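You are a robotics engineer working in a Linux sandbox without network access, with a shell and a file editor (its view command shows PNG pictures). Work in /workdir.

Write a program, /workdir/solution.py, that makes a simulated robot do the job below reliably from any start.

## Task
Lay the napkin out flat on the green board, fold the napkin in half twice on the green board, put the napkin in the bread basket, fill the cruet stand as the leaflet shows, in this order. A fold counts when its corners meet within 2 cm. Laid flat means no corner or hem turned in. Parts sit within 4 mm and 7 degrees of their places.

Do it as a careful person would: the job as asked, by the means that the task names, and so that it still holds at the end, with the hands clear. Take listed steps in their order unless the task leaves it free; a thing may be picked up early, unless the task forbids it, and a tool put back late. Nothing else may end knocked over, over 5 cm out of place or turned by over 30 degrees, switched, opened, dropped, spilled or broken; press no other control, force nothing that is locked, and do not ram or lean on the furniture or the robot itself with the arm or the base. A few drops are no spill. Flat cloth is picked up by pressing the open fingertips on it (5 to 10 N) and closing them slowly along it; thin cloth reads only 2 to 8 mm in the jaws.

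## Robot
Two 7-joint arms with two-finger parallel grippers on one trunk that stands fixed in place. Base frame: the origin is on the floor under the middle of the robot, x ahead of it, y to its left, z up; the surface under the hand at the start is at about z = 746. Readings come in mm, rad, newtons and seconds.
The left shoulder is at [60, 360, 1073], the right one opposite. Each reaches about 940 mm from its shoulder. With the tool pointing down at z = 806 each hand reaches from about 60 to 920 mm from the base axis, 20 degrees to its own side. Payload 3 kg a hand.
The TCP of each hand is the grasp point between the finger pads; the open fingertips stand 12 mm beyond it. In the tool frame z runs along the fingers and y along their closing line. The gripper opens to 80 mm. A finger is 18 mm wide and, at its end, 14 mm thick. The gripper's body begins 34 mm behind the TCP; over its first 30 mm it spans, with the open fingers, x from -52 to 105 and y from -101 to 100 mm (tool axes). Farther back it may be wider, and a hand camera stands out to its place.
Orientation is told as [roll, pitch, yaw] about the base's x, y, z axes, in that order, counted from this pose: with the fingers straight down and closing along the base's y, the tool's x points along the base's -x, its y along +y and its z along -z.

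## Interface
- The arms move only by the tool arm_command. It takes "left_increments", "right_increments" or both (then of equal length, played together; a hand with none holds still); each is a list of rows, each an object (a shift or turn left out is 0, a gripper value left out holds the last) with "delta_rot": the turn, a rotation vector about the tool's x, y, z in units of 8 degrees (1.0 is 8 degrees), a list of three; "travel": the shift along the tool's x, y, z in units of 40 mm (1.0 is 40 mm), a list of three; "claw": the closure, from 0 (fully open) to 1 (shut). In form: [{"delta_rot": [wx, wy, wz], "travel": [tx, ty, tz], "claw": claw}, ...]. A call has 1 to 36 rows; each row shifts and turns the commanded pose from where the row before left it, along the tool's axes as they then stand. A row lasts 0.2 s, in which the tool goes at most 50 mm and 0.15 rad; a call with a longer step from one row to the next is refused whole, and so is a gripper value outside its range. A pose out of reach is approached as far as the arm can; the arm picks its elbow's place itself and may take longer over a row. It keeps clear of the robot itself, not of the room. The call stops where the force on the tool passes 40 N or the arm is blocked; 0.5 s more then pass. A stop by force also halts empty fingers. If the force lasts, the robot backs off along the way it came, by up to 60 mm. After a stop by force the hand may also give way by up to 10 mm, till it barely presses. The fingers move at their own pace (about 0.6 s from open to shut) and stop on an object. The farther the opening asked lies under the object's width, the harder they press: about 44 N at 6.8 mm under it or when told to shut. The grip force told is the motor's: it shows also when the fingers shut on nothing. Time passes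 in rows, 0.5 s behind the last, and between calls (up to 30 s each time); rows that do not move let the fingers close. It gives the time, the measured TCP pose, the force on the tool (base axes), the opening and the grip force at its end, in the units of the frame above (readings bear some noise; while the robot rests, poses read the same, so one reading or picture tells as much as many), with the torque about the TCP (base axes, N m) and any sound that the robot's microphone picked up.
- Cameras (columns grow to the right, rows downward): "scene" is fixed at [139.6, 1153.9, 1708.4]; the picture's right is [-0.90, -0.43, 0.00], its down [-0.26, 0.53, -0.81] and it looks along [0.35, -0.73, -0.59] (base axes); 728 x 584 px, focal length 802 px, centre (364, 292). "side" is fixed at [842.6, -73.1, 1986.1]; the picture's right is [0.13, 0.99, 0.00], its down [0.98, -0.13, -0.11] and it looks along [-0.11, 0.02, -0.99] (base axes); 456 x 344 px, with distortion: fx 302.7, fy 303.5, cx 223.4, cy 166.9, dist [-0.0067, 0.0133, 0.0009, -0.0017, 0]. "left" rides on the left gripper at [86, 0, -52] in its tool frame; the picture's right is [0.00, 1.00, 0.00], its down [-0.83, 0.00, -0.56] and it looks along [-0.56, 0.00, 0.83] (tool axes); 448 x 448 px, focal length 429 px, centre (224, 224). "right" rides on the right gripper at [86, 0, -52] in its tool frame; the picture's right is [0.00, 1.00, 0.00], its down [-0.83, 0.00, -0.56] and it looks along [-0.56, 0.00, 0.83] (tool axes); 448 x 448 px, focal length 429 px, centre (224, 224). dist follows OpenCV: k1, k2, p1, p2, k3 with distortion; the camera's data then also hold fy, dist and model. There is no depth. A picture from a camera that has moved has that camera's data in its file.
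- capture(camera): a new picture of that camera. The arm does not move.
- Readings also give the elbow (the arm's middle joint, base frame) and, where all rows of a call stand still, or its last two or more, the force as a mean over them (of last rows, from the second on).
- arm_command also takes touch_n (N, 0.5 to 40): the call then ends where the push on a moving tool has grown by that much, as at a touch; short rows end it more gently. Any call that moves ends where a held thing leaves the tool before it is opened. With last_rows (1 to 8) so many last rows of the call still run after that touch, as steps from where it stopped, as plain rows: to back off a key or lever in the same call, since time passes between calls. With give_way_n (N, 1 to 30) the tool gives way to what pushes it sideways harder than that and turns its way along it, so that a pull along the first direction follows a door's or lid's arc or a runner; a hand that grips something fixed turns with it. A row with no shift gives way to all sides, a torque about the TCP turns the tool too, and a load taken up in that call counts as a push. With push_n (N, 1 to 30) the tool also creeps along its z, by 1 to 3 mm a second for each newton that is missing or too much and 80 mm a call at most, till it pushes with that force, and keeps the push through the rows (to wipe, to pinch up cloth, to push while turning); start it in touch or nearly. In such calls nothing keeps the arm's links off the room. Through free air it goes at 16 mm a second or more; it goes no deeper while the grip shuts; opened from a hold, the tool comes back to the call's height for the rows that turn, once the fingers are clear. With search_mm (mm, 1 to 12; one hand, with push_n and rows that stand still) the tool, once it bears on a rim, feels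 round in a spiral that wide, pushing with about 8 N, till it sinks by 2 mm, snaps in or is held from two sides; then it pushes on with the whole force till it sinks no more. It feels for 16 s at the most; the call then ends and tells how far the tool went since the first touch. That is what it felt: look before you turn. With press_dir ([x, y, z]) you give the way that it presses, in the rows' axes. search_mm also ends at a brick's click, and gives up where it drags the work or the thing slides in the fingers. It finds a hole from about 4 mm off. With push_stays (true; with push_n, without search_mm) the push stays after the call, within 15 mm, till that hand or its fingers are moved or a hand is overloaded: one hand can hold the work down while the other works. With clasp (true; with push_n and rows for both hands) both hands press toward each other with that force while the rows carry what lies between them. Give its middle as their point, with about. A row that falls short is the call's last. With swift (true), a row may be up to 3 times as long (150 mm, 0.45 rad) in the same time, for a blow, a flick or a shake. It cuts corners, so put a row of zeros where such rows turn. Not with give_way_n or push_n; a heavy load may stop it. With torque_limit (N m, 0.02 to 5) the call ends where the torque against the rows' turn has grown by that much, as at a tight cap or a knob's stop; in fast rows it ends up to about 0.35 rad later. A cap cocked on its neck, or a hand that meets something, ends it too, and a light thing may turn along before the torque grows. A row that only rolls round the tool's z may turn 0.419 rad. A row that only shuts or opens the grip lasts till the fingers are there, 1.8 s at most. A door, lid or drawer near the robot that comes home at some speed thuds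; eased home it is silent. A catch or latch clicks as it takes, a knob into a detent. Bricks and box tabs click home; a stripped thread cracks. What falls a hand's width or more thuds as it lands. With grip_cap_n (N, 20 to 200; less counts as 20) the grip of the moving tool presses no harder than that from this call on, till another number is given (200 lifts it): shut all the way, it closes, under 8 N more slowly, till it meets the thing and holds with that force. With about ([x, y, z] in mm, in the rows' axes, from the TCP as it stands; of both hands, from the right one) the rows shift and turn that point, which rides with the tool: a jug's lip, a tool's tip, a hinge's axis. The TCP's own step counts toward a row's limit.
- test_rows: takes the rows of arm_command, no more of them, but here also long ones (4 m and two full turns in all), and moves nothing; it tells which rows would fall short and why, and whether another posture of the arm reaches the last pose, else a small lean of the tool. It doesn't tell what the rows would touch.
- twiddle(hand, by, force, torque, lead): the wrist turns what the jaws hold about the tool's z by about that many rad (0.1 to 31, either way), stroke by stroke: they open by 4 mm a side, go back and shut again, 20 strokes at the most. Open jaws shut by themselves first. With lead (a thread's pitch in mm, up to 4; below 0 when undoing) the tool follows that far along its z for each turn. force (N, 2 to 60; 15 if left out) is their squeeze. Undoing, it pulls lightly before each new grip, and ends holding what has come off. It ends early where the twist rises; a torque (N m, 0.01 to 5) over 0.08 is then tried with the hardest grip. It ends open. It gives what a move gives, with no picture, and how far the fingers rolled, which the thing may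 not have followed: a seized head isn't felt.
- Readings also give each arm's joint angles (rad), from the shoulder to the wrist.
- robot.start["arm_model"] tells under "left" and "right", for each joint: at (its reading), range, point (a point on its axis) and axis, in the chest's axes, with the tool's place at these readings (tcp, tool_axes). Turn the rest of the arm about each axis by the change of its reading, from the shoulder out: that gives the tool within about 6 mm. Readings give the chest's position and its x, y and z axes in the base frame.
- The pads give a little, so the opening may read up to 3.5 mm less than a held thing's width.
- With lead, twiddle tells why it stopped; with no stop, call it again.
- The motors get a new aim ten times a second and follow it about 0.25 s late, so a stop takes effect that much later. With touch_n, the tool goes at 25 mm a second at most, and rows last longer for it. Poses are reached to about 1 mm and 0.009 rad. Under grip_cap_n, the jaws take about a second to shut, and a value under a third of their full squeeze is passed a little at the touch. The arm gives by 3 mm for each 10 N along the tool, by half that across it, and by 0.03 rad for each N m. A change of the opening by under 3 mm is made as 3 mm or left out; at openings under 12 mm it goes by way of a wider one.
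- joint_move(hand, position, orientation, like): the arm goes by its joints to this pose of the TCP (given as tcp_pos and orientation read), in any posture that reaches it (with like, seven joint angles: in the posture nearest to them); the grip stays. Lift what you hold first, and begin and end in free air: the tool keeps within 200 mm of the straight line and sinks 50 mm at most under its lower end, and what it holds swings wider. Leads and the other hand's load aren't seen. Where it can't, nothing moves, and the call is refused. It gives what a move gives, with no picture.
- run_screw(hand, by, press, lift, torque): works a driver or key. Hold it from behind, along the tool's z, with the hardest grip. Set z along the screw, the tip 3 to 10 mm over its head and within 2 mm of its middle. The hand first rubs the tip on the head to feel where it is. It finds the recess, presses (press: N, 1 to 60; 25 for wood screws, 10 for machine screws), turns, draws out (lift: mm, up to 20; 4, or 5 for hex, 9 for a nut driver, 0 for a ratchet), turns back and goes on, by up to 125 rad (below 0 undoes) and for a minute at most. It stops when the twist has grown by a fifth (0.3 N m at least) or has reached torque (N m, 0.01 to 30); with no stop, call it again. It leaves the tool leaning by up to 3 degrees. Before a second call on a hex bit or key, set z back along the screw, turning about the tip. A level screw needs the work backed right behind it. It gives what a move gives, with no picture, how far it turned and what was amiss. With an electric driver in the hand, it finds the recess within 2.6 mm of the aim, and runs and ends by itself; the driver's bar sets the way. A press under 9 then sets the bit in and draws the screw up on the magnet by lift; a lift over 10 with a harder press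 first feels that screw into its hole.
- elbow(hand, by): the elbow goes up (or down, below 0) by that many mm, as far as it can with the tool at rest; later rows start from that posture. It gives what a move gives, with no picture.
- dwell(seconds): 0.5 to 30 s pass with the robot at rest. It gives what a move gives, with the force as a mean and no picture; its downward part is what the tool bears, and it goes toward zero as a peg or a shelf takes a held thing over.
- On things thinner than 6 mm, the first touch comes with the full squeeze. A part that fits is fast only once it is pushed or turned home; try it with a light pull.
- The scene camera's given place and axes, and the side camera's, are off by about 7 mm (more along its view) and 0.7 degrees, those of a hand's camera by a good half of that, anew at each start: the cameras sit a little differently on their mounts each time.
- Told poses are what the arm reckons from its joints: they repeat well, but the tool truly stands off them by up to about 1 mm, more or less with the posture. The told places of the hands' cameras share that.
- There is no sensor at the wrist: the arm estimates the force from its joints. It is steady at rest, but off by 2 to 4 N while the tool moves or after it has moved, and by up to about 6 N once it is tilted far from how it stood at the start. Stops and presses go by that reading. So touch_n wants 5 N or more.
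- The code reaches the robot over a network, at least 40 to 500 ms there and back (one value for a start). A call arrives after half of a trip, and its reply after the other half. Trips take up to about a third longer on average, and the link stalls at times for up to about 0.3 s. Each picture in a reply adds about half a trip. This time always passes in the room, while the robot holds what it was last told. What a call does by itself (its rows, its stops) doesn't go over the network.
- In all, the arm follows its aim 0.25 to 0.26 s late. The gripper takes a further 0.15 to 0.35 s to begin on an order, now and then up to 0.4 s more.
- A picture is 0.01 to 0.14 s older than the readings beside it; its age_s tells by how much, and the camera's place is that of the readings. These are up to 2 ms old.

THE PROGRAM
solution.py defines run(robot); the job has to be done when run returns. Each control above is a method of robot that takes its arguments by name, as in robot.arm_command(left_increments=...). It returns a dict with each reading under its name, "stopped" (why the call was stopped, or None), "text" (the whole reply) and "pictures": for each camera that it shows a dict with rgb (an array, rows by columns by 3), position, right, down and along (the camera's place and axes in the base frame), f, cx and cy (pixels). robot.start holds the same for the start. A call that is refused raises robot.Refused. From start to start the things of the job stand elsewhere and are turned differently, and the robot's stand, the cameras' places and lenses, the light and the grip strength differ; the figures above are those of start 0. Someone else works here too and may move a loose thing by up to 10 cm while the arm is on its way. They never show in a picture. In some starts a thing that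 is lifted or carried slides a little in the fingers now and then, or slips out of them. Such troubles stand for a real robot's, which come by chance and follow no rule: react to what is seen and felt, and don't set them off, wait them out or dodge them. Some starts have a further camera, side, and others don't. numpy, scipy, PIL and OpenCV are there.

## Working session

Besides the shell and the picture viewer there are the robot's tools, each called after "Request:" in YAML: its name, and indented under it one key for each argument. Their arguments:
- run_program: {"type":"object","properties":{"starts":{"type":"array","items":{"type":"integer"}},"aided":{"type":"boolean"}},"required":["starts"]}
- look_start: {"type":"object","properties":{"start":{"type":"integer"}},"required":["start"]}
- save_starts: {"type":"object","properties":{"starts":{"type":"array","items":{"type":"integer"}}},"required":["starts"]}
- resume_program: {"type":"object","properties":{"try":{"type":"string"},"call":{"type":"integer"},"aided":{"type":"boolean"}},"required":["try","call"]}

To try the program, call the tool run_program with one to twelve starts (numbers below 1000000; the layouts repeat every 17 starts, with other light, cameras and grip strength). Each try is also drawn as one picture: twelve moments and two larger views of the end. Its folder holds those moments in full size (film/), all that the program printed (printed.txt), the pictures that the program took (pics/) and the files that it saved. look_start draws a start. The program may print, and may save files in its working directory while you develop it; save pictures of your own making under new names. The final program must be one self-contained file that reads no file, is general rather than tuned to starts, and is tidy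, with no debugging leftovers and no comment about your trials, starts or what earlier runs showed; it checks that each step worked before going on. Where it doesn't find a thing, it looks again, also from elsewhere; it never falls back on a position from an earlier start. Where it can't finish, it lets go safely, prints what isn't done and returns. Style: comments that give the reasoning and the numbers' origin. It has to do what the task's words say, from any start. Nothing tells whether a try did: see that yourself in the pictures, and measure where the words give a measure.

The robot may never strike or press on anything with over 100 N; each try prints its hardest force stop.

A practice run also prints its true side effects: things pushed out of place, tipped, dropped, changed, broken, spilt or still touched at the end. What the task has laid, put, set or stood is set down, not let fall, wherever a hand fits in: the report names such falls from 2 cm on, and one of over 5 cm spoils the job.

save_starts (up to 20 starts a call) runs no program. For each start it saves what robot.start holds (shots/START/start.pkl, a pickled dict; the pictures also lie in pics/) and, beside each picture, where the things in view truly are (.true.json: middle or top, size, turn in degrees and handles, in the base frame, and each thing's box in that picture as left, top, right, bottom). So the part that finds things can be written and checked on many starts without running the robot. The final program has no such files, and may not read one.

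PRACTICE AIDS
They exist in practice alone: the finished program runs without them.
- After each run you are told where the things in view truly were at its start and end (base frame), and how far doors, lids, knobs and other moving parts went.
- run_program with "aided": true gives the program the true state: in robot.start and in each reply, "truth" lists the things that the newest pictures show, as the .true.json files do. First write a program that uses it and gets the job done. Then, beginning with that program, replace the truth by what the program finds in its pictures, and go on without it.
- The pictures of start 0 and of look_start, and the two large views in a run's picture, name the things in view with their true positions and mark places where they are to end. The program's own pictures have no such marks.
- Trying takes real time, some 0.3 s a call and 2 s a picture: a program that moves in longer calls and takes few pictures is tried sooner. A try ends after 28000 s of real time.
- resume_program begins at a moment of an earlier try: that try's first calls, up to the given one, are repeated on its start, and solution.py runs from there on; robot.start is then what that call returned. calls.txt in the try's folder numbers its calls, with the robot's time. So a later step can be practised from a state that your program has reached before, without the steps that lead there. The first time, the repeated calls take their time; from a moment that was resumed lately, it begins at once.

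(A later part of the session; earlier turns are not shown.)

```bash
cd /workdir; ls; wc -l src/*.py; cat dev/exp.sh dev/w3.py dev/arm0.py; cat dev/show.sh dev/log.sh
```

```text
__pycache__
dev
pics
runs
shots
solution.py
src
src_bak_099
src_old1
start0
view
   166 src/a_motion.py
   140 src/b_camera.py
    85 src/c_body.py
   155 src/d_room.py
   197 src/e_survey.py
   116 src/f_napkin.py
    77 src/f_shape.py
   290 src/g_handle.py
   222 src/h_spread.py
   186 src/h_then_fold.py
   182 src/i_parts.py
   293 src/j_cruet.py
    28 src/z_main.py
  2137 total
#!/bin/bash
# usage: dev/exp.sh file.py  -> solution.py = sources + debug helpers + experiment
cd /workdir; cat src/[a-y]_*.py dev/dbg.py "$@" > solution.py; python3 -m py_compile solution.py
LIMIT=470
class Late(Exception): pass
def run(robot):
    robot,A=known(robot); C=Folder(A); old=C.see; scan=C.scan
    def see():
        N=old()
        if A.now['time']>LIMIT+60*(N.area<0.55*SIDE**2 and N.dents()[1]<12): raise Late()
        return N
    def scan2(h):
        if A.now['time']>LIMIT: raise Late()
        return scan(h)
    C.see=see; C.scan=scan2
    try: C.fold_and_serve(); debug('SERVED',A.now['time'])
    except (GiveUp,Late) as e: debug('GIVEUP',repr(e))
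ARM0= b'\x80\x04\x95\xad\x06\x00\x00\x00\x00\x00\x00}\x94(\x8c\x04left\x94}\x94(\x8c\x02at\x94]\x94(G?\xb7\x0e,\x12\xad\x81\xaeG?i\xb9\x0e\xa9\xe6\xee\xb7G?\\\xac\x081&\xe9yG@\x00\xa3\xa7\xda\xa4\xfc\xa4G\x00\x00\x00\x00\x00\x00\x00\x00G?\xf0\xef\x15a\x91\x14\x90G?\xb7\x97$tS\x8e\xf3e\x8c\x05range\x94]\x94(]\x94(G\xc0\x06\xe6\x12\x83\x90B\xd9G@\x06\xe6\x12\x83\x90B\xd9e]\x94(G\xbf\xfb\xa5e\x7f\xb6\x99\x85G?\xfb\xa5e\x7f\xb6\x99\x85e]\x94(G\xc0\x06\xe6\x12\x83\x90B\xd9G@\x06\xe6\x12\x83\x90B\xd9e]\x94(G?\xba\xce\xee\x0f<\xb3\xe5G@\x08K\x82\x7f\xa1\xa0\xcfe]\x94(G\xc0\x06\xe6\x12\x83\x90B\xd9G@\x06\xe6\x12\x83\x90B\xd9e]\x94(G\xbf\xe2nC\xaay\xbb\xaeG@\x08\xfe=\x1c\xc1\x00\xe7e]\x94(G\xc0\r.\x92O"}\x03G@\x00\x9d\x92\xb7\xfe\x08\xafee\x8c\x05point\x94]\x94(]\x94(G@N\x00\x00\x00\x00\x00\x00G@v\x80\x00\x00\x00\x00\x00G\x00\x00\x00\x00\x00\x00\x00\x00e]\x94(G@N\x00\x00\x00\x00\x00\x00G@v\x80\x00\x00\x00\x00\x00G\x00\x00\x00\x00\x00\x00\x00\x00e]\x94(G@N\x80\x00\x00\x00\x00\x00G@v~fffffG@s\xc0\x00\x00\x00\x00\x00e]\x94(G@a\xe333333G@v\x04\xcc\xcc\xcc\xcc\xcdG@s\xbb33333e]\x94(G@\x80%\x99\x99\x99\x99\x9aG@s\xe0\x00\x00\x00\x00\x00G@h\xec\xcc\xcc\xcc\xcc\xcde]\x94(G@\x80%\x99\x99\x99\x99\x9aG@s\xe0\x00\x00\x00\x00\x00G@h\xec\xcc\xcc\xcc\xcc\xcde]\x94(G@\x82\xe333333G@s^fffffG@W \x00\x00\x00\x00\x00ee\x8c\x04axis\x94]\x94(]\x94(G\x00\x00\x00\x00\x00\x00\x00\x00G\x00\x00\x00\x00\x00\x00\x00\x00G\xbf\xf0\x00\x00\x00\x00\x00\x00e]\x94(G?\xb7\x03\xaf\xb7\xe9\x0f\xf9G?\xef\xdei\xadB\xc3\xcaG\x00\x00\x00\x00\x00\x00\x00\x00e]\x94(G\xbfie+\xd3\xc3a\x13G?3\xa9*0U2aG\xbf\xf0\x00\x00\x00\x00\x00\x00e]\x94(G?\xb7y\xa6\xb5\x0b\x0f(G?\xef\xdd\x97\xf6+j\xe8G\x00\x00\x00\x00\x00\x00\x00\x00e]\x94(G\xbf\xeb\xc6\xa7\xef\x9d\xb2-G?\xb4tS\x8e\xf3MjG?\xdf]\xccc\xf1A e]\x94(G?\xb7s\x18\xfcPH\x17G?\xef\xdd\x97\xf6+j\xe8G\x00\x00\x00\x00\x00\x00\x00\x00e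]\x94(G\xbf*6\xe2\xeb\x1cC-G?\x1a6\xe2\xeb\x1cC-G?\xf0\x00\x00\x00\x00\x00\x00ee\x8c\x06slides\x94]\x94(\x89\x89\x89\x89\x89\x89\x89e\x8c\x03tcp\x94]\x94(G@\x82\xe333333G@s^fffffG\xc0\x1e\x00\x00\x00\x00\x00\x00e\x8c\ttool_axes\x94]\x94(]\x94(G\xbf\xf0\x00\x00\x00\x00\x00\x00G\xbf3\xa9*0U2aG\xbf*6\xe2\xeb\x1cC-e]\x94(G\xbf3\xa9*0U2aG?\xf0\x00\x00\x00\x00\x00\x00G\xbf\x1a6\xe2\xeb\x1cC-e]\x94(G?*6\xe2\xeb\x1cC-G\xbf\x1a6\xe2\xeb\x1cC-G\xbf\xf0\x00\x00\x00\x00\x00\x00eeu\x8c\x05right\x94}\x94(h\x03]\x94(G?\xd4T`\xaad\xc2\xf8G\xbf\xa9\xbc\xfdK\xf0\x99[G?\xbe\x84\x8b\xeb[-MG@\x00\xdc\xd5\xf9\x9c8\xb0G?y\xb9\x0e\xa9\xe6\xee\xb7G?\xf1Ws\x18\xfcPHG?\xdb\xc4\xda\x90\x03\xee\xa2eh\x05]\x94(]\x94(G\xc0\x06\xe6\x12\x83\x90B\xd9G@\x06\xe6\x12\x83\x90B\xd9e]\x94(G\xbf\xfb\xa5e\x7f\xb6\x99\x85G?\xfb\xa5e\x7f\xb6\x99\x85e]\x94(G\xc0\x06\xe6\x12\x83\x90B\xd9G@\x06\xe6\x12\x83\x90B\xd9e]\x94(G?\xba\xce\xee\x0f<\xb3\xe5G@\x08K\x82\x7f\xa1\xa0\xcfe]\x94(G\xc0\x06\xe6\x12\x83\x90B\xd9G@\x06\xe6\x12\x83\x90B\xd9e]\x94(G\xbf\xe2nC\xaay\xbb\xaeG@\x08\xfe=\x1c\xc1\x00\xe7e]\x94(G\xc0\r.\x92O"}\x03G@\x00\x9d\x92\xb7\xfe\x08\xafeeh\x0e]\x94(]\x94(G@N\x00\x00\x00\x00\x00\x00G\xc0v\x80\x00\x00\x00\x00\x00G\x00\x00\x00\x00\x00\x00\x00\x00e]\x94(G@N\x00\x00\x00\x00\x00\x00G\xc0v\x80\x00\x00\x00\x00\x00G\x00\x00\x00\x00\x00\x00\x00\x00e]\x94(G@Fs33333G\xc0v\xd0\x00\x00\x00\x00\x00G@s\xb9\x99\x99\x99\x99\x9ae]\x94(G@]\xe6fffffG\xc0t\xa1\x99\x99\x99\x99\x9aG@s\xfb33333e]\x94(G@|\xe4\xcc\xcc\xcc\xcc\xcdG\xc0eY\x99\x99\x99\x99\x9aG@j\x9c\xcc\xcc\xcc\xcc\xcde]\x94(G@|\xe4\xcc\xcc\xcc\xcc\xcdG\xc0eY\x99\x99\x99\x99\x9aG@j\x9c\xcc\xcc\xcc\xcc\xcde]\x94(G@\x80\xf1\x99\x99\x99\x99\x9aG\xc0`\xbc\xcc\xcc\xcc\xcc\xcdG@Zy\x99\x99\x99\x99\x9aeeh\x17]\x94(]\x94(G\x00\x00\x00\x00\x00\x00\x00\x00G\x00\x00\x00\x00\x00\x00\x00\x00G?\xf0\x00\x00\x00\x00\x00\x00e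]\x94(G\xbf\xd3\xfc\xb9#\xa2\x9cxG?\xeeffffffG\x00\x00\x00\x00\x00\x00\x00\x00e]\x94(G\xbf\xa8y=\xd9\x7fb\xb7G\xbf\x90\x13\xa9*0U2G?\xef\xf5Y\xb3\xd0|\x85e]\x94(G\xbf\xdb\x10\xcb)^\x9e\x1bG?\xec\xff\x97$tS\x8fG\xbfx\x93t\xbcj~\xfae]\x94(G?\xe9\xa9\xfb\xe7l\x8bDG?\xd7\xc1\xbd\xa5\x11\x9c\xe0G\xbf\xdd\xf3\xb6E\xa1\xca\xc1e]\x94(G\xbf\xda\xe4\x8e\x8aq\xdejG?\xed\tk\xb9\x8c~(G\xbf:6\xe2\xeb\x1cC-e]\x94(G?*6\xe2\xeb\x1cC-G\xbf3\xa9*0U2aG\xbf\xf0\x00\x00\x00\x00\x00\x00eeh ]\x94(\x89\x89\x89\x89\x89\x89\x89eh"]\x94(G@\x80\xf1\x99\x99\x99\x99\x9aG\xc0`\xbc\xcc\xcc\xcc\xcc\xcdG@\x17\x99\x99\x99\x99\x99\x9aeh$]\x94(]\x94(G\xbf\xf0\x00\x00\x00\x00\x00\x00G?3\xa9*0U2aG\xbf*6\xe2\xeb\x1cC-e]\x94(G?3\xa9*0U2aG?\xf0\x00\x00\x00\x00\x00\x00G\xbf3\xa9*0U2ae]\x94(G?*6\xe2\xeb\x1cC-G\xbf3\xa9*0U2aG\xbf\xf0\x00\x00\x00\x00\x00\x00eeuu.'
#!/bin/bash
# dev/show.sh run cols size [glob]
cd /workdir; python3 - "$@" <<'P'
import sys,glob,cv2; sys.path.insert(0,'dev'); from tile import tile
run,cols,size,*g=sys.argv[1:]; fs=[f for d in sorted(glob.glob(f'runs/{run}*')) for p in (g or ['n*.png']) for f in sorted(glob.glob(d+'/'+p))]
cv2.imwrite('view/a.png',tile([cv2.imread(f) for f in fs],int(cols),int(size),[f.split('start')[1][:-4] for f in fs]))
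P
#!/bin/bash
cd /workdir; for d in runs/$1*; do echo "== $d"; grep -v "snap\|^basket\|^play stopped in row .* the force on the tool ch" $d/debug.txt | sed -E 's/ -?0\.00 -?0\.00\]/]/g; s/ None\]/]/g; s/the force on the tool passed its limit at/FORCE/; s/^(span [0-9]+ \S+).*/\1/' | awk '/^span/{s=s" "$2"/"$3;next}{if(s)print "span"s;s="";print}' | cut -c1-${2:-150}; done
```

```bash
cd /workdir; cat src/h_then_fold.py
```

```text
# ----------------------------------------------------------------------------- folding and serving

EVEN = 0.9              # the checks of one wavy layer stretch by up to 0.6, those under a flap's edge by 3 and more
ATTEMPTS = 12


def is_folded(napkin, before):
    """Whether the outline is half of the one before, which is given by its left, near, right and far side.

    A layer that misses by 17 mm along the fold's way makes the outline longer by half of that, and wider by all of it if across."""
    sides, (corners, along) = napkin.sides(), napkin.dents()
    longer, wider = sides[::2] - before[::2] / 2, sides[1::2] - before[1::2].max()
    if np.abs(longer).max() < 40:
        debug("folded?", longer, wider, corners, along, napkin.unevenness())
    return (along < 12 and corners.max() < 20 and np.abs(longer).max() < 8.5 and np.abs(wider).max() < 15 and
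            napkin.unevenness() < EVEN)


def lies_as(napkin, before):
    """Whether the cloth has kept its shape, but for what droops over the table's edge."""
    return 0.93 < napkin.area / before.area < 1.04 and napkin.dents()[1] < 12


def unbent(quad, lengths):
    """The quad with its near corners where they would lie if they did not droop, given its left and right side."""
    far_left, near_left, near_right, far_right = quad
    return np.array([far_left, far_left + unit(near_left - far_left) * lengths[0],
                     far_right + unit(near_right - far_right) * lengths[1], far_right])


def reach_beyond(napkin, corner, way, outward):
    """How far the cloth reaches beyond a far corner's expected place, along the fold's way and outward."""
    def reach(start, along, lines):
        points = start + np.arange(-30, 22)[:, None, None] * along + lines
        seen = napkin.plan.at(napkin.plan.seen, points).min(0) > 0.5
        return np.percentile(napkin.plan.at(napkin.mask, points).sum(0)[seen], 30) - 30 if seen.any() else 0.0
    ahead = reach(corner, way, np.arange(-30, -11, 3)[:, None] * outward)
    return np.array([ahead, reach(corner + way * ahead, outward, np.arange(-22, -7, 3)[:, None] * way)])


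class Folder(Spreader):
    """Each fold takes the near edge at the table's front, with all of its layers, and lays it on the far one."""

    def fold_over(self, napkin, near, far, layers):
        """Take the overhanging hem close to its corners and lay it on the far one. Corners are given by hand."""
        worker = self.worker
        way, width = unit(sum(far[h] - near[h] for h in HANDS)), norm(near["left"] - near["right"])
        # On the strip the hands need all the room there is; its left side is the open one, where the layers may not be flush.
        inset = dict(zip(HANDS, (38, 38) if layers == 1 else (18, 12)))
        starts, ends = ({h: line[h] + (line[other_hand(h)] - line[h]) * inset[h] / width for h in HANDS} for line in (near, far))
        holds = self.scoop({h: self.board.local(xy)[1] for h, xy in starts.items()}, way, 2.1 + 0.7 * layers)
        if holds is None:
            return
        # What lies in the jaws reaches beyond the fingertips' place once it is let go.
        tails, wider = {h: self.overhang(xy) - 1 for h, xy in starts.items()}, 6 * (layers - 1)

        def arc(hand, angle, slack, tilt):
            """On a bow round the fold line, a little inside the cloth's length so that the lower half stays put."""
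            half = (ends[hand] - starts[hand]) / 2
            along, high = heading(angle) * (norm(half) - tails[hand] - 6) * (1 - slack)
            return holds[hand].at(starts[hand] + half + unit(half) * (6 - along), BOARD_Z + 10 + high, tilt, 0, wider * min(angle / 85, 1))
        bow = [{h: arc(h, *station) for h in HANDS} for station in
               ((15, 0, 22), (35, 0.03, 20), (60, 0.05, 14), (85, 0.07, 6), (110, 0.12, 0), (135, 0.14, -5), (155, 0.1, -10))]
        self.place = np.mean([ends[h] * 0.6 + starts[h] * 0.4 for h in HANDS], 0)
        if not self.carry(bow, 18):
            # Laid back the way it came, the cloth is likely to be ready for another try.
            passed = np.argmin([norm((station["right"] - worker.aim["right"])[:3]) for station in bow])
            worker.move({h: [station[h] for station in bow[:passed][::-1]] + path for h, path in self.at_edge(holds, (0, 14, 20, 0)).items()}, 18)
            return self.leave_edge(holds)
        # From here each camera sees a far corner. What the closing jaws have drawn in is missing there and is added to the tail.
        across = rotation(90) @ way
        moved = {h: reach_beyond(Napkin(worker.picture(h), self.board), far[h], way, across * OUTWARD[h]) -
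                 reach_beyond(napkin, far[h], way, across * OUTWARD[h]) for h in HANDS}
        aside = np.clip((moved["left"][1] - moved["right"][1]) / 3, -8, 8) * across
        goals = {h: ends[h] + aside + way * (np.clip(1.5 * moved[h][0], -24, 6) - tails[h] - (4, 14)[layers - 1]) for h in HANDS}
        debug("moved", moved, tails, far)
        debug("  true", truly())
        if self.carry([{h: holds[h].at(goals[h], BOARD_Z + 14, -10, 0, wider) for h in HANDS}], 8) or worker.held:
            worker.move({h: holds[h].at(goals[h], BOARD_Z + 15, -1, 36, wider) for h in HANDS}, 5, [0, 36])
            worker.grip(HANDS, [36] * 2)
            worker.held.clear()
            # A hem that still leans on the near finger would rise with it. So that one draws back, then strokes the hem over.
            stroke = ((-12, 16), (-12, 26), (8, 12 + 3 * layers), (24, 4 + 5 * layers))
            worker.move({h: [holds[h].at(goals[h] + way * ahead, BOARD_Z + high, 2, 36, wider) for ahead, high in stroke] for h in HANDS}, 6)
        worker.move(self.apart({h: raised(worker.aim[h], 50) for h in HANDS}), 20)

    def fold(self, whole, layers):
        """Fold the flat napkin, or the strip that comes of it, in half. Returns the result, or None if it must be laid flat anew."""
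        def ordered(napkin):
            # The strip's open side is the long one that faces away from the robot; it is turned to the left.
            longest = np.argsort(napkin.sides())[2:] if layers == 2 else [0]
            first = max(longest, key=lambda i: (napkin.quad[i] + napkin.quad[i - 3]) @ heading(self.board.yaw + 45))
            return np.roll(napkin.quad, -first, 0), np.roll(napkin.sides(), -first)

        # The left hand's camera must keep off the bottles; the narrow strip is best taken midway between the shoulders.
        v, leeway = (-37, 10) if layers == 1 else (np.clip(-self.board.centre[1], -95, 25), 15)
        # One layer droops more than two, which may not be flush besides.
        overhang = OVERHANG + (-2, 3)[layers - 1]
        napkin, (_, sides), failures, failed = whole, ordered(whole), 0, False
        for _ in range(14):
            far_left, near_left, near_right, far_right = quad = unbent(ordered(napkin)[0], sides[::2])
            hem, middle = (near_left + near_right) / 2, quad.mean(0)
            turn = wrap(self.board.yaw + 90 - bearing(near_left - near_right))
            debug("hem", self.overhang([near_left, near_right]), self.board.local(hem), turn)
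            if not failed and np.abs(self.overhang([near_left, near_right]) - overhang).max() < 4 and abs(self.board.local(hem)[1] - v) < leeway:
                self.fold_over(napkin, {"left": near_left, "right": near_right}, {"left": far_left, "right": far_right}, layers)
                failures, failed = failures + 1, True
            elif failed and layers == 1 and failures % 2 == 0:
                # After two misses, another hem is brought to the front.
                self.centre(napkin, self.board.world((-10, -20)), turn + 90)
                return None
            else:
                if layers == 1:
                    choices = self.pairs(napkin, hem + heading(self.board.yaw - turn) * 95, self.board.yaw - turn)
                else:
                    choices = [{h: middle + unit(middle - hem) * far for h, far in zip(HANDS, (-82, 125))}]
                # A hem that has been let fall hangs straight down; drawn back onto the table, it straightens.
                goal, failed = self.on_edge(15 if failed else -overhang - 1, v), False
                if not self.slide(choices, middle, goal + rotation(turn) @ (middle - hem), turn):
                    return None
            napkin = self.see()
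            if is_folded(napkin, sides):
                return napkin
            if not lies_as(napkin, whole):
                return None
        return None

    def lower_into_basket(self, length, reach):
        """The packet hangs `length` below the fingertips; laid along a diagonal, its tip lies `reach` beyond the middle."""
        worker, basket, plans = self.worker, self.worker.basket, []
        stations = ((reach - 35, length + 55, 35), (reach - 35, length - 5, 35), (reach - 60, length - 30, 35),
                    (reach - 0.55 * length, 0.62 * length, 30), (reach - 0.85 * length, 0.27 * length, 18), (reach - length + 3, 16, 10))
        for quarter in range(-2, 2):
            way, yaw = heading(basket.yaw + 45 + 90 * quarter), basket.yaw + 135 + 90 * quarter
            leans = [reaching("right", by_tip(basket.centre + way * far, BASKET_Z + high, yaw, way * tilt, way, 0))[4:] for far, high, tilt in stations]
            path = [by_tip(basket.centre + way * far, BASKET_Z + high, yaw, lean, way, 0) for (far, high, _), lean in zip(stations, leans)]
            path.append(by_tip(basket.centre + way * (reach - length - 10), BASKET_Z + 16, yaw, leans[-1] - way * 2, way, 34))
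            if reach_left("right", np.array(path)).min() > 4 and worker.clearance(np.array(path), 0).min() > 4:
                plans.append((sum(map(norm, leans)) + abs(yaw - 90) / 10, path))
        debug("basket plans", [plan[0] for plan in plans])
        if not plans:
            raise GiveUp("the hand does not reach into the bread basket")
        over, *down, opened_up = min(plans, key=lambda plan: plan[0])[1]
        if self.play([{"right": over}], 25) and self.play([{"right": p} for p in down], 13):
            worker.move({"right": opened_up}, 4, [0, 34])
            worker.grip(["right"], [34] * 3)
            worker.held.clear()
            worker.move({"right": reaching("right", raised(worker.aim["right"], 70))}, 15)
        self.place = worker.aim["right"][:2]

    def serve(self, folded):
        """Take the packet by the corner where its four layers end, and lay it in the basket. True once it is seen there."""
        worker, packet, loose = self.worker, folded, heading(self.board.yaw + 45)
        for _ in range(8):
            middle = packet.quad.mean(0)
            tip = max(packet.quad, key=lambda corner: (corner - middle) @ loose)
            turn, reach, loose = wrap(self.board.yaw + 180 - bearing(tip - middle)), norm(tip - middle), -heading(self.board.yaw)
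            if abs(turn) < 7 and abs(self.overhang(tip) - 32) < 6:
                v, length = self.board.local(tip)[1], 2 * reach - self.overhang(tip) + 4
                if holds := self.scoop({"right": v}, heading(self.board.yaw), 8):
                    lift = ((5, 44, 15), (50, 134, 10), (110, length + 55, 10))
                    if self.carry([{"right": holds["right"].at(self.on_edge(u, v), BOARD_Z + high, tilt)} for u, high, tilt in lift], 20):
                        self.lower_into_basket(length, reach + 9)
            else:
                if not self.slide([{"right": middle}], middle, self.on_edge(reach - 32, -60), turn * 1.02):
                    return False
                worker.locate_basket()
            packet = self.see()
            worker.basket = find_basket(packet.plan.view) or worker.basket
            debug("in basket", worker.basket.local(packet.quad.mean(0)), packet.sides(), packet.unevenness())
            if worker.basket.covers(packet.outline, -4).all():
                return np.abs(packet.sides() - SIDE / 2).max() < 22 and packet.unevenness() < EVEN
            if not lies_as(packet, folded):
                return False
        return False

    def fold_and_serve(self):
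        """Whatever slips or misses its mark, the napkin is laid flat again and the steps are made anew."""
        for attempt in range(ATTEMPTS):
            strip = self.fold(self.lay_flat(attempt > 0), 1)
            packet = strip and self.fold(strip, 2)
            if packet and self.serve(packet):
                return
        raise GiveUp("the napkin does not lie folded in the basket")
```

```bash
cd /workdir; cat src/g_handle.py
```

```text
# ----------------------------------------------------------------------------- handling the napkin

PINCH_OPENING = 46.0    # a shorter span of flat cloth does not buckle: the fingers just slide over it
FINGERTIP = 13.5        # the TCP's height when the fingertips rest on one layer
OVERHANG = 17.0         # of a hem over the table's edge: enough for the pads, and not drooping out of their reach


def backed(p, distance):
    """The pose drawn back along its own fingers."""
    return p - np.r_[axes(p)[:, 2] * distance, 0, 0, 0]


def reaching(hand, p):
    """The pose, leaning as far as it takes to bring the wrist neither too far from the shoulder nor too near."""
    p = p.copy()
    while -999 < reach_left(hand, p) < 15 and norm(p[4:]) < 60:
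        away = p[:2] - SHOULDER[hand][:2]
        p[4:] += 3 * unit(away) * (1 if norm(away) > 450 else -1)
    return p


def by_tip(xy, z, yaw, lean, way, opening):
    """The pose that has the end of one finger's pad at a point, with the other finger toward `way`."""
    p = pose((0, 0), 0, yaw, lean)
    _, across, along = axes(p).T
    p[:3] = np.r_[xy, z] + across * np.sign(across[:2] @ way) * opening / 2 - along * 12
    return p


class Hold:
    """How a hand holds a hem by its faces: closing along `way`, with its camera outward.

    Leaning about the closing line leaves the pads as they are; a positive `aside` draws the wrist away from the shoulder."""

    def __init__(self, hand, way, edge):
        self.way, self.edge, self.yaw, self.aside = way, edge, bearing(way) - 90 * OUTWARD[hand], 0.0
        self.aside = min((20 - reach_left(hand, self.at(edge, BOARD_Z, 35, 79))) / 2.2, 20)

    def at(self, xy, z, tilt, opening=0, wider=0.0):
        """The pose with the near fingertip at a point."""
        tip = Rotation.from_rotvec(np.r_[self.way[1], -self.way[0], 0] * tilt, degrees=True).as_matrix()
        p = pose_from(np.zeros(3), tip @ axes(pose((0, 0), 0, self.yaw, heading(self.yaw) * (wider - self.aside))), self.yaw)
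        return by_tip(xy, z + abs(self.aside) / 6, p[3], p[4:], self.way, opening)


class Cloth:
    """Seeing the napkin, taking it, letting it go, smoothing it and sliding it.

    A pinch from above leaves a lasting crease and a long tail. So it serves only to pick the heap up;
    to be laid or folded, a hem is slid a little over the table's front edge and taken by its faces."""

    def __init__(self, worker):
        self.worker, self.board = worker, worker.board
        self.missed = []                                # where pinches have just failed
        self.place = self.board.world((-80, -350))      # where to look for the napkin first

    def see(self):
        """The napkin from above. It is searched for if it is not where it was left."""
        worker = self.worker
        self.let_go()
        worker.go({"left": REST["left"]})
        for spot in [self.place, *self.board.world([(0, 0), (-80, -350), (200, -360), (-200, -100), (200, 0)])]:
            napkin = None
            with contextlib.suppress(GiveUp):
                for _ in range(3):
                    # The fingers cover the picture's near corners, so the napkin is kept toward its far side.
                    napkin = Napkin(worker.look("right", on_level(spot - (70, 0), BOARD_Z), 550, 180), self.board)
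                    snap(napkin)
                    if napkin.area:
                        self.place = (napkin.outline.min(0) + napkin.outline.max(0)) / 2
                    if not len(napkin.cut):
                        break
                    spot = self.place + 35 * unit(napkin.cut.mean(0) - self.place) * (norm(self.place - spot) < 45)
            if napkin and napkin.area:
                return napkin
        raise GiveUp("the napkin is not to be seen")

    def feasible(self, hand, poses, opening):
        """Within reach, clear of the room, and not so far across that the forearm would bar the other arm."""
        good = (reach_left(hand, poses) > 10) & (poses[:, 1] * OUTWARD[hand] > -230)
        if good.any():
            good[good] = self.worker.clearance(poses[good], opening) > 6
        return good

    def level(self, xy, way, opening):
        """Whether both fingertips stand on one level, behind the table's edge."""
        tips = [xy + way * side * (opening / 2 + 12) for side in (1, -1)]
        return self.overhang(tips).max() < -3 and len(set(map(self.worker.surface, tips))) == 1

    def press_on(self, poses, opening, gap=3):
        """Set the fingertips on the cloth and let them settle evenly. A strong push would overshoot on its way in."""
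        worker = self.worker
        stopped = (worker.go({h: backed(p, 60) for h, p in poses.items()}, opening) or
                   worker.move({h: backed(p, gap) for h, p in poses.items()}, 15) or
                   worker.grip(poses, [opening] * (8 + gap // 2), push_n=6, give_way_n=1, grip_cap_n=20))
        if stopped:
            debug("press stopped", stopped[:70], poses)
            self.back_off(poses)
        return not stopped

    def back_off(self, hands):
        self.worker.move({h: backed(self.worker.aim[h], 55) for h in hands}, 20)

    def pinch(self, napkin, by_hem):
        """Press the right hand's open fingertips on the cloth and close them along it: along a hem, or well inside.

        Returns whether it was on a hem."""
        worker, plans = self.worker, []
        opening = PINCH_OPENING + 10 * min(len(self.missed), 3)
        for rank, (xy, inward) in enumerate(napkin.hem_spots() if by_hem else []):
            plans += [(10 * rank + 15 * abs(turns) - 300, xy, wrap(inward - 60) + 60 + 180 * turns) for turns in (0, 1, -1)]
        depth = napkin.depth[::10, ::10]
        inner = depth > min(40, depth.max() - 10)
        for xy, deep in zip(napkin.plan.xy[::10, ::10][inner], depth[inner]):
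            cost = norm(xy - (500, -250)) / 20 - min(deep, 70)
            plans += [(cost + abs(wrap(yaw - 90 - 90 * len(self.missed), 180)) / 30, xy, yaw) for yaw in (0, 45, 90, 135)]
        for _, xy, yaw in sorted(plans, key=lambda plan: plan[0] + sum(100 * (norm(plan[1] - spot) < 25) for spot in self.missed)):
            p = reaching("right", pose(xy, worker.surface(xy) + FINGERTIP, yaw))
            if self.level(xy, heading(yaw + 90), opening) and self.feasible("right", p[None], opening)[0]:
                break
        else:
            raise GiveUp("the napkin lies out of reach")
        if self.press_on({"right": p}, opening, gap=14):
            worker.grip(["right"], [opening] * 2 + list(np.linspace(opening, 0, 13)[1:]) + [0] * 2, push_n=10)
            worker.held.add("right")
            debug("pinch", p, napkin.plan.at(napkin.depth, xy[None]), worker.width("right"))
            self.carry([{"right": raised(worker.aim["right"], 50)}], 12)
        self.missed = [] if worker.held else self.missed + [xy]
        return by_hem and napkin.gap_to_outline(xy) < 35

    def play(self, stations, step=30.0):
        """Carry the cloth through a list of poses if that way is clear."""
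        clear = self.worker.passable({h: [station[h] for station in stations] for h in stations[0]}, 0)
        if not clear:
            debug("play no clear way", stations)
        return clear and self.carry(stations, step)

    def carry(self, stations, step):
        """Move the holding hands through a list of poses. False if one was stopped or has lost the cloth."""
        worker = self.worker
        stopped = worker.move({h: [station[h] for station in stations] for h in stations[0]}, step)
        lost = {hand for hand in worker.held if not 0.5 < worker.width(hand) < 25}
        worker.held -= lost
        if stopped or lost:
            debug("play", str(stopped)[:60], lost, {h: worker.at(h) for h in stations[0]})
        return not stopped and not lost

    def release(self):
        """Open the hands, which are low over the table, and lift them off the cloth."""
        worker, hands = self.worker, sorted(self.worker.held)
        if hands:
            worker.grip(hands, [10, 20, 30, 40, 50, 50, 50])
            worker.held.clear()
            worker.move({h: reaching(h, raised(worker.aim[h], 60)) for h in hands}, 20)

    def let_go(self):
        """Set down anyhow whatever is still held: near the board's middle or, if there is no way there, straight below."""
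        worker = self.worker
        if len(worker.held) == 1:
            worker.go({other_hand(hand): REST[other_hand(hand)] for hand in worker.held})
        if worker.held:
            apart = 125 * (len(worker.held) - 1)
            down = {h: reaching(h, pose(self.board.world((-60, OUTWARD[h] * apart - 40)), BOARD_Z + 40, -90 * OUTWARD[h])) for h in worker.held}
            if worker.route(down, 50) is None:
                down = {h: raised(worker.aim[h], min(0.0, BOARD_Z + 50 - worker.aim[h][2])) for h in down}
            worker.go(down, step=25)
            self.place = np.mean([worker.aim[h][:2] for h in down], 0)
            self.release()

    def smooth(self, tip, outward):
        """Turn a curled corner out. Tilted, the inner finger holds the cloth while the outer one opens over the flap."""
        worker, plans = self.worker, []
        for hand, half_turns, lean, slant in itertools.product(HANDS, (-1, 0, 1), (0, 10, -10, 20, -20), (0, 12, -12, 24, -24)):
            out = heading(bearing(outward) + slant)
            heel, yaw = tip - out * 44, wrap(bearing(out) - 90, 180) + 180 * half_turns
            path = np.array([by_tip(heel, worker.surface(heel) + high + abs(lean) / 7, yaw, out * tilt + heading(yaw) * lean, out, opening + 28)
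                             for high, tilt, opening in ((40, 14, 6), (6, 14, 6), (-0.5, 14, 6), (-0.5, 7, 22), (-0.5, 4, 28), (0, -3, 28))])
            if self.level(heel + out * 28, out, 28) and self.feasible(hand, path, 28).all():
                plans.append((2 * abs(lean) + abs(slant) + abs(yaw + 45 * OUTWARD[hand]) / 10 + 10 * (hand == "left"), hand, path))
        debug("smooth", tip, len(plans), plans and min(plan[0] for plan in plans))
        if plans:
            _, hand, path = min(plans, key=lambda plan: plan[0])
            if not (worker.go({hand: path[0]}, 6) or worker.move({hand: path[1]}, 12) or
                    worker.move({hand: path[2:]}, 3.5, [6, 6, 22, 28, 28])):
                worker.wait(0.5)
            self.back_off([hand])

    def tracks(self, spots, pivot, goal, turn):
        """The ways of hands that press on the cloth at these spots while it slides, or None if there is no room for them."""
        if len(spots) == 2:
            # Two hands press with shut fingers and keep their cameras away from each other.
            line = wrap(bearing(spots["left"] - spots["right"]) - 90) + 90
            opening, yaws = 0, {"left": [line - 180], "right": [line]}
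        else:
            opening, yaws = 80, {"right": [45 - turn / 2 + more for more in (0, 45, -45, 90, -90, 135)]}
        middle, tracks = np.mean(list(spots.values()), 0), {}
        for hand, spot in spots.items():
            for yaw in yaws[hand] if self.board.covers(spot, -10) else []:
                # Where one hand is behind the other, both lean apart to make room for their wrists.
                track = np.array([pose(pivot + (goal - pivot) * part + rotation(turn * part) @ (spot - pivot), BOARD_Z + FINGERTIP + 1,
                                       yaw + turn * part, rotation(turn * part) @ unit(middle - spot) * (10, 0)) for part in np.linspace(0, 1, 10)])
                if hand not in tracks and self.feasible(hand, track, opening).all():
                    tracks[hand] = track
        return tracks if len(tracks) == len(spots) else None

    def pairs(self, napkin, middle, facing):
        """Spots for both hands on a line across a bearing. The left hand may have to make room for the bottles."""
        for left, slant in itertools.product((115, 90, 60, 30), (0, 25, -25)):
            across = heading(facing + 90 + slant)
            spots = {"left": napkin.inside(middle + across * left, 28), "right": napkin.inside(middle - across * min(230 - left, 135), 28)}
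            if norm(spots["left"] - spots["right"]) > 185:
                yield spots

    def slide(self, choices, pivot, goal, turn):
        """Press on the cloth and drag it, so that `pivot` comes to `goal` and it turns round that.

        Each choice is a spot for the right hand or for both; the first one that there is room for is taken."""
        worker = self.worker
        tracks = next(filter(None, (self.tracks(spots, pivot, goal, turn) for spots in choices)), None)
        debug("slide", pivot, goal, turn, tracks and [track[0][:2] for track in tracks.values()])
        if not tracks or not self.press_on({h: track[0] for h, track in tracks.items()}, 80 * (len(tracks) == 1)):
            return False
        stopped = worker.move({h: track[1:] - track[0] + worker.aim[h] for h, track in tracks.items()}, 12, push_n=8)
        self.back_off(tracks)
        self.place = goal + rotation(turn) @ (self.place - pivot)
        return not stopped

    def centre(self, napkin, goal, turn):
        """Bring the cloth's middle to a goal and turn it. It is drawn by its leading part, since pushed cloth rucks up."""
        middle = napkin.box.centre
        ahead = middle + unit(goal - middle) * min(norm(goal - middle) * 2, 70)
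        return (abs(turn) > 8 and self.slide(self.pairs(napkin, ahead, self.board.yaw - turn / 2), middle, goal, turn) or
                self.slide([{"right": napkin.inside(spot, 50)} for spot in np.linspace(ahead, goal, 4)], middle, goal, np.clip(turn, -30, 30)))

    def on_edge(self, u, v):
        return self.board.world((self.worker.table_edge + u, v))

    def overhang(self, xy):
        return self.worker.table_edge - self.board.local(xy)[..., 0]

    def at_edge(self, holds, *stations):
        """Paths for the near fingertips; a station is its distance behind the edge, its height, the tilt and the opening."""
        return {h: [hold.at(hold.edge + heading(self.board.yaw) * u, TABLE_Z + high, tilt, opening) for u, high, tilt, opening in stations]
                for h, hold in holds.items()}

    def apart(self, poses):
        """The poses moved apart till the hands have the room that they are given on free ways."""
        gap = gap_between_arms(poses["left"], poses["right"]) if len(poses) == 2 else math.inf
        return {h: p + np.r_[heading(self.board.yaw + 90) * OUTWARD[h] * max(0.0, 30 - gap) * 0.6, 0, 0, 0, 0] for h, p in poses.items()}

    def scoop(self, spots, way, thickest):
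        """Bring the near finger up under the overhanging cloth and close the far one on it. `spots` are the v's.

        Returns each hand's hold, or None if the jaws are empty or read more than `thickest`."""
        worker = self.worker
        holds = {h: Hold(h, way, self.on_edge(0, v)) for h, v in spots.items()}
        # Hands at the two corners of a narrow end must lean apart by 4 degrees each, on the mean.
        close = len(spots) == 2 and spots["left"] - spots["right"] < 200
        asides = np.maximum([hold.aside for hold in holds.values()], -4 * close)
        for hold, aside in zip(holds.values(), asides - (asides.mean() + 4) * close):
            hold.aside = aside
        along = functools.partial(self.at_edge, holds)
        # Close to the robot an upright tool is in line with the forearm, where the wrist may flip; so it comes in tilted.
        # Hands that are far apart are too near their shoulders for that, and tilt as they go down.
        first, then = (22, 22) if close or len(spots) == 1 else (0, 12)
        if worker.go(self.apart({h: path[0] for h, path in along((70, 110, first, 79)).items()}), 79):
            return None
        # The hem droops by up to 18 mm. The tilt keeps the far finger above the cloth; close to the robot
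        # there is less room for it, since the gripper's body must stay above the robot's own base, also as it leans aside.
        most = max(abs(hold.aside) for hold in holds.values())
        low, tilt = (-25, 29) if self.on_edge(0, 0)[0] > 290 else (-19.5 + most / 5.5, 21 - most / 14)
        stopped = (worker.move(along((-32, 35, then, 79)), 25) or worker.move(along((-32, low, tilt, 79), (-3.5, low, tilt, 79)), 10) or
                   worker.move(along((-3, -9, 29, 79), (-3, 6, 29, 79)), 5) or
                   worker.move(along((1, 6, 22, 0)), 3, [79, 0]) or worker.grip(spots, [0] * 4, grip_cap_n=20))
        debug("scoop", stopped, [worker.width(h) for h in spots], [hold.aside for hold in holds.values()],
              [worker.now[h + "_joint angles"][2:6] for h in spots])
        if not stopped and all(0.5 < worker.width(h) < thickest for h in spots):
            worker.held.update(holds)
            return holds
        self.leave_edge(holds)
        return None

    def leave_edge(self, holds):
        worker = self.worker
        worker.move(self.at_edge(holds, (-3, 10, 22, 70)), 6, [min(map(worker.width, holds)), 70])
        worker.held.clear()
        worker.move(self.at_edge(holds, (-30, 16, 20, 70), (-30, 40, 14, 70), (70, 110, 14, 70)), 15)
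        worker.move(self.apart({h: worker.aim[h] for h in holds}))
```

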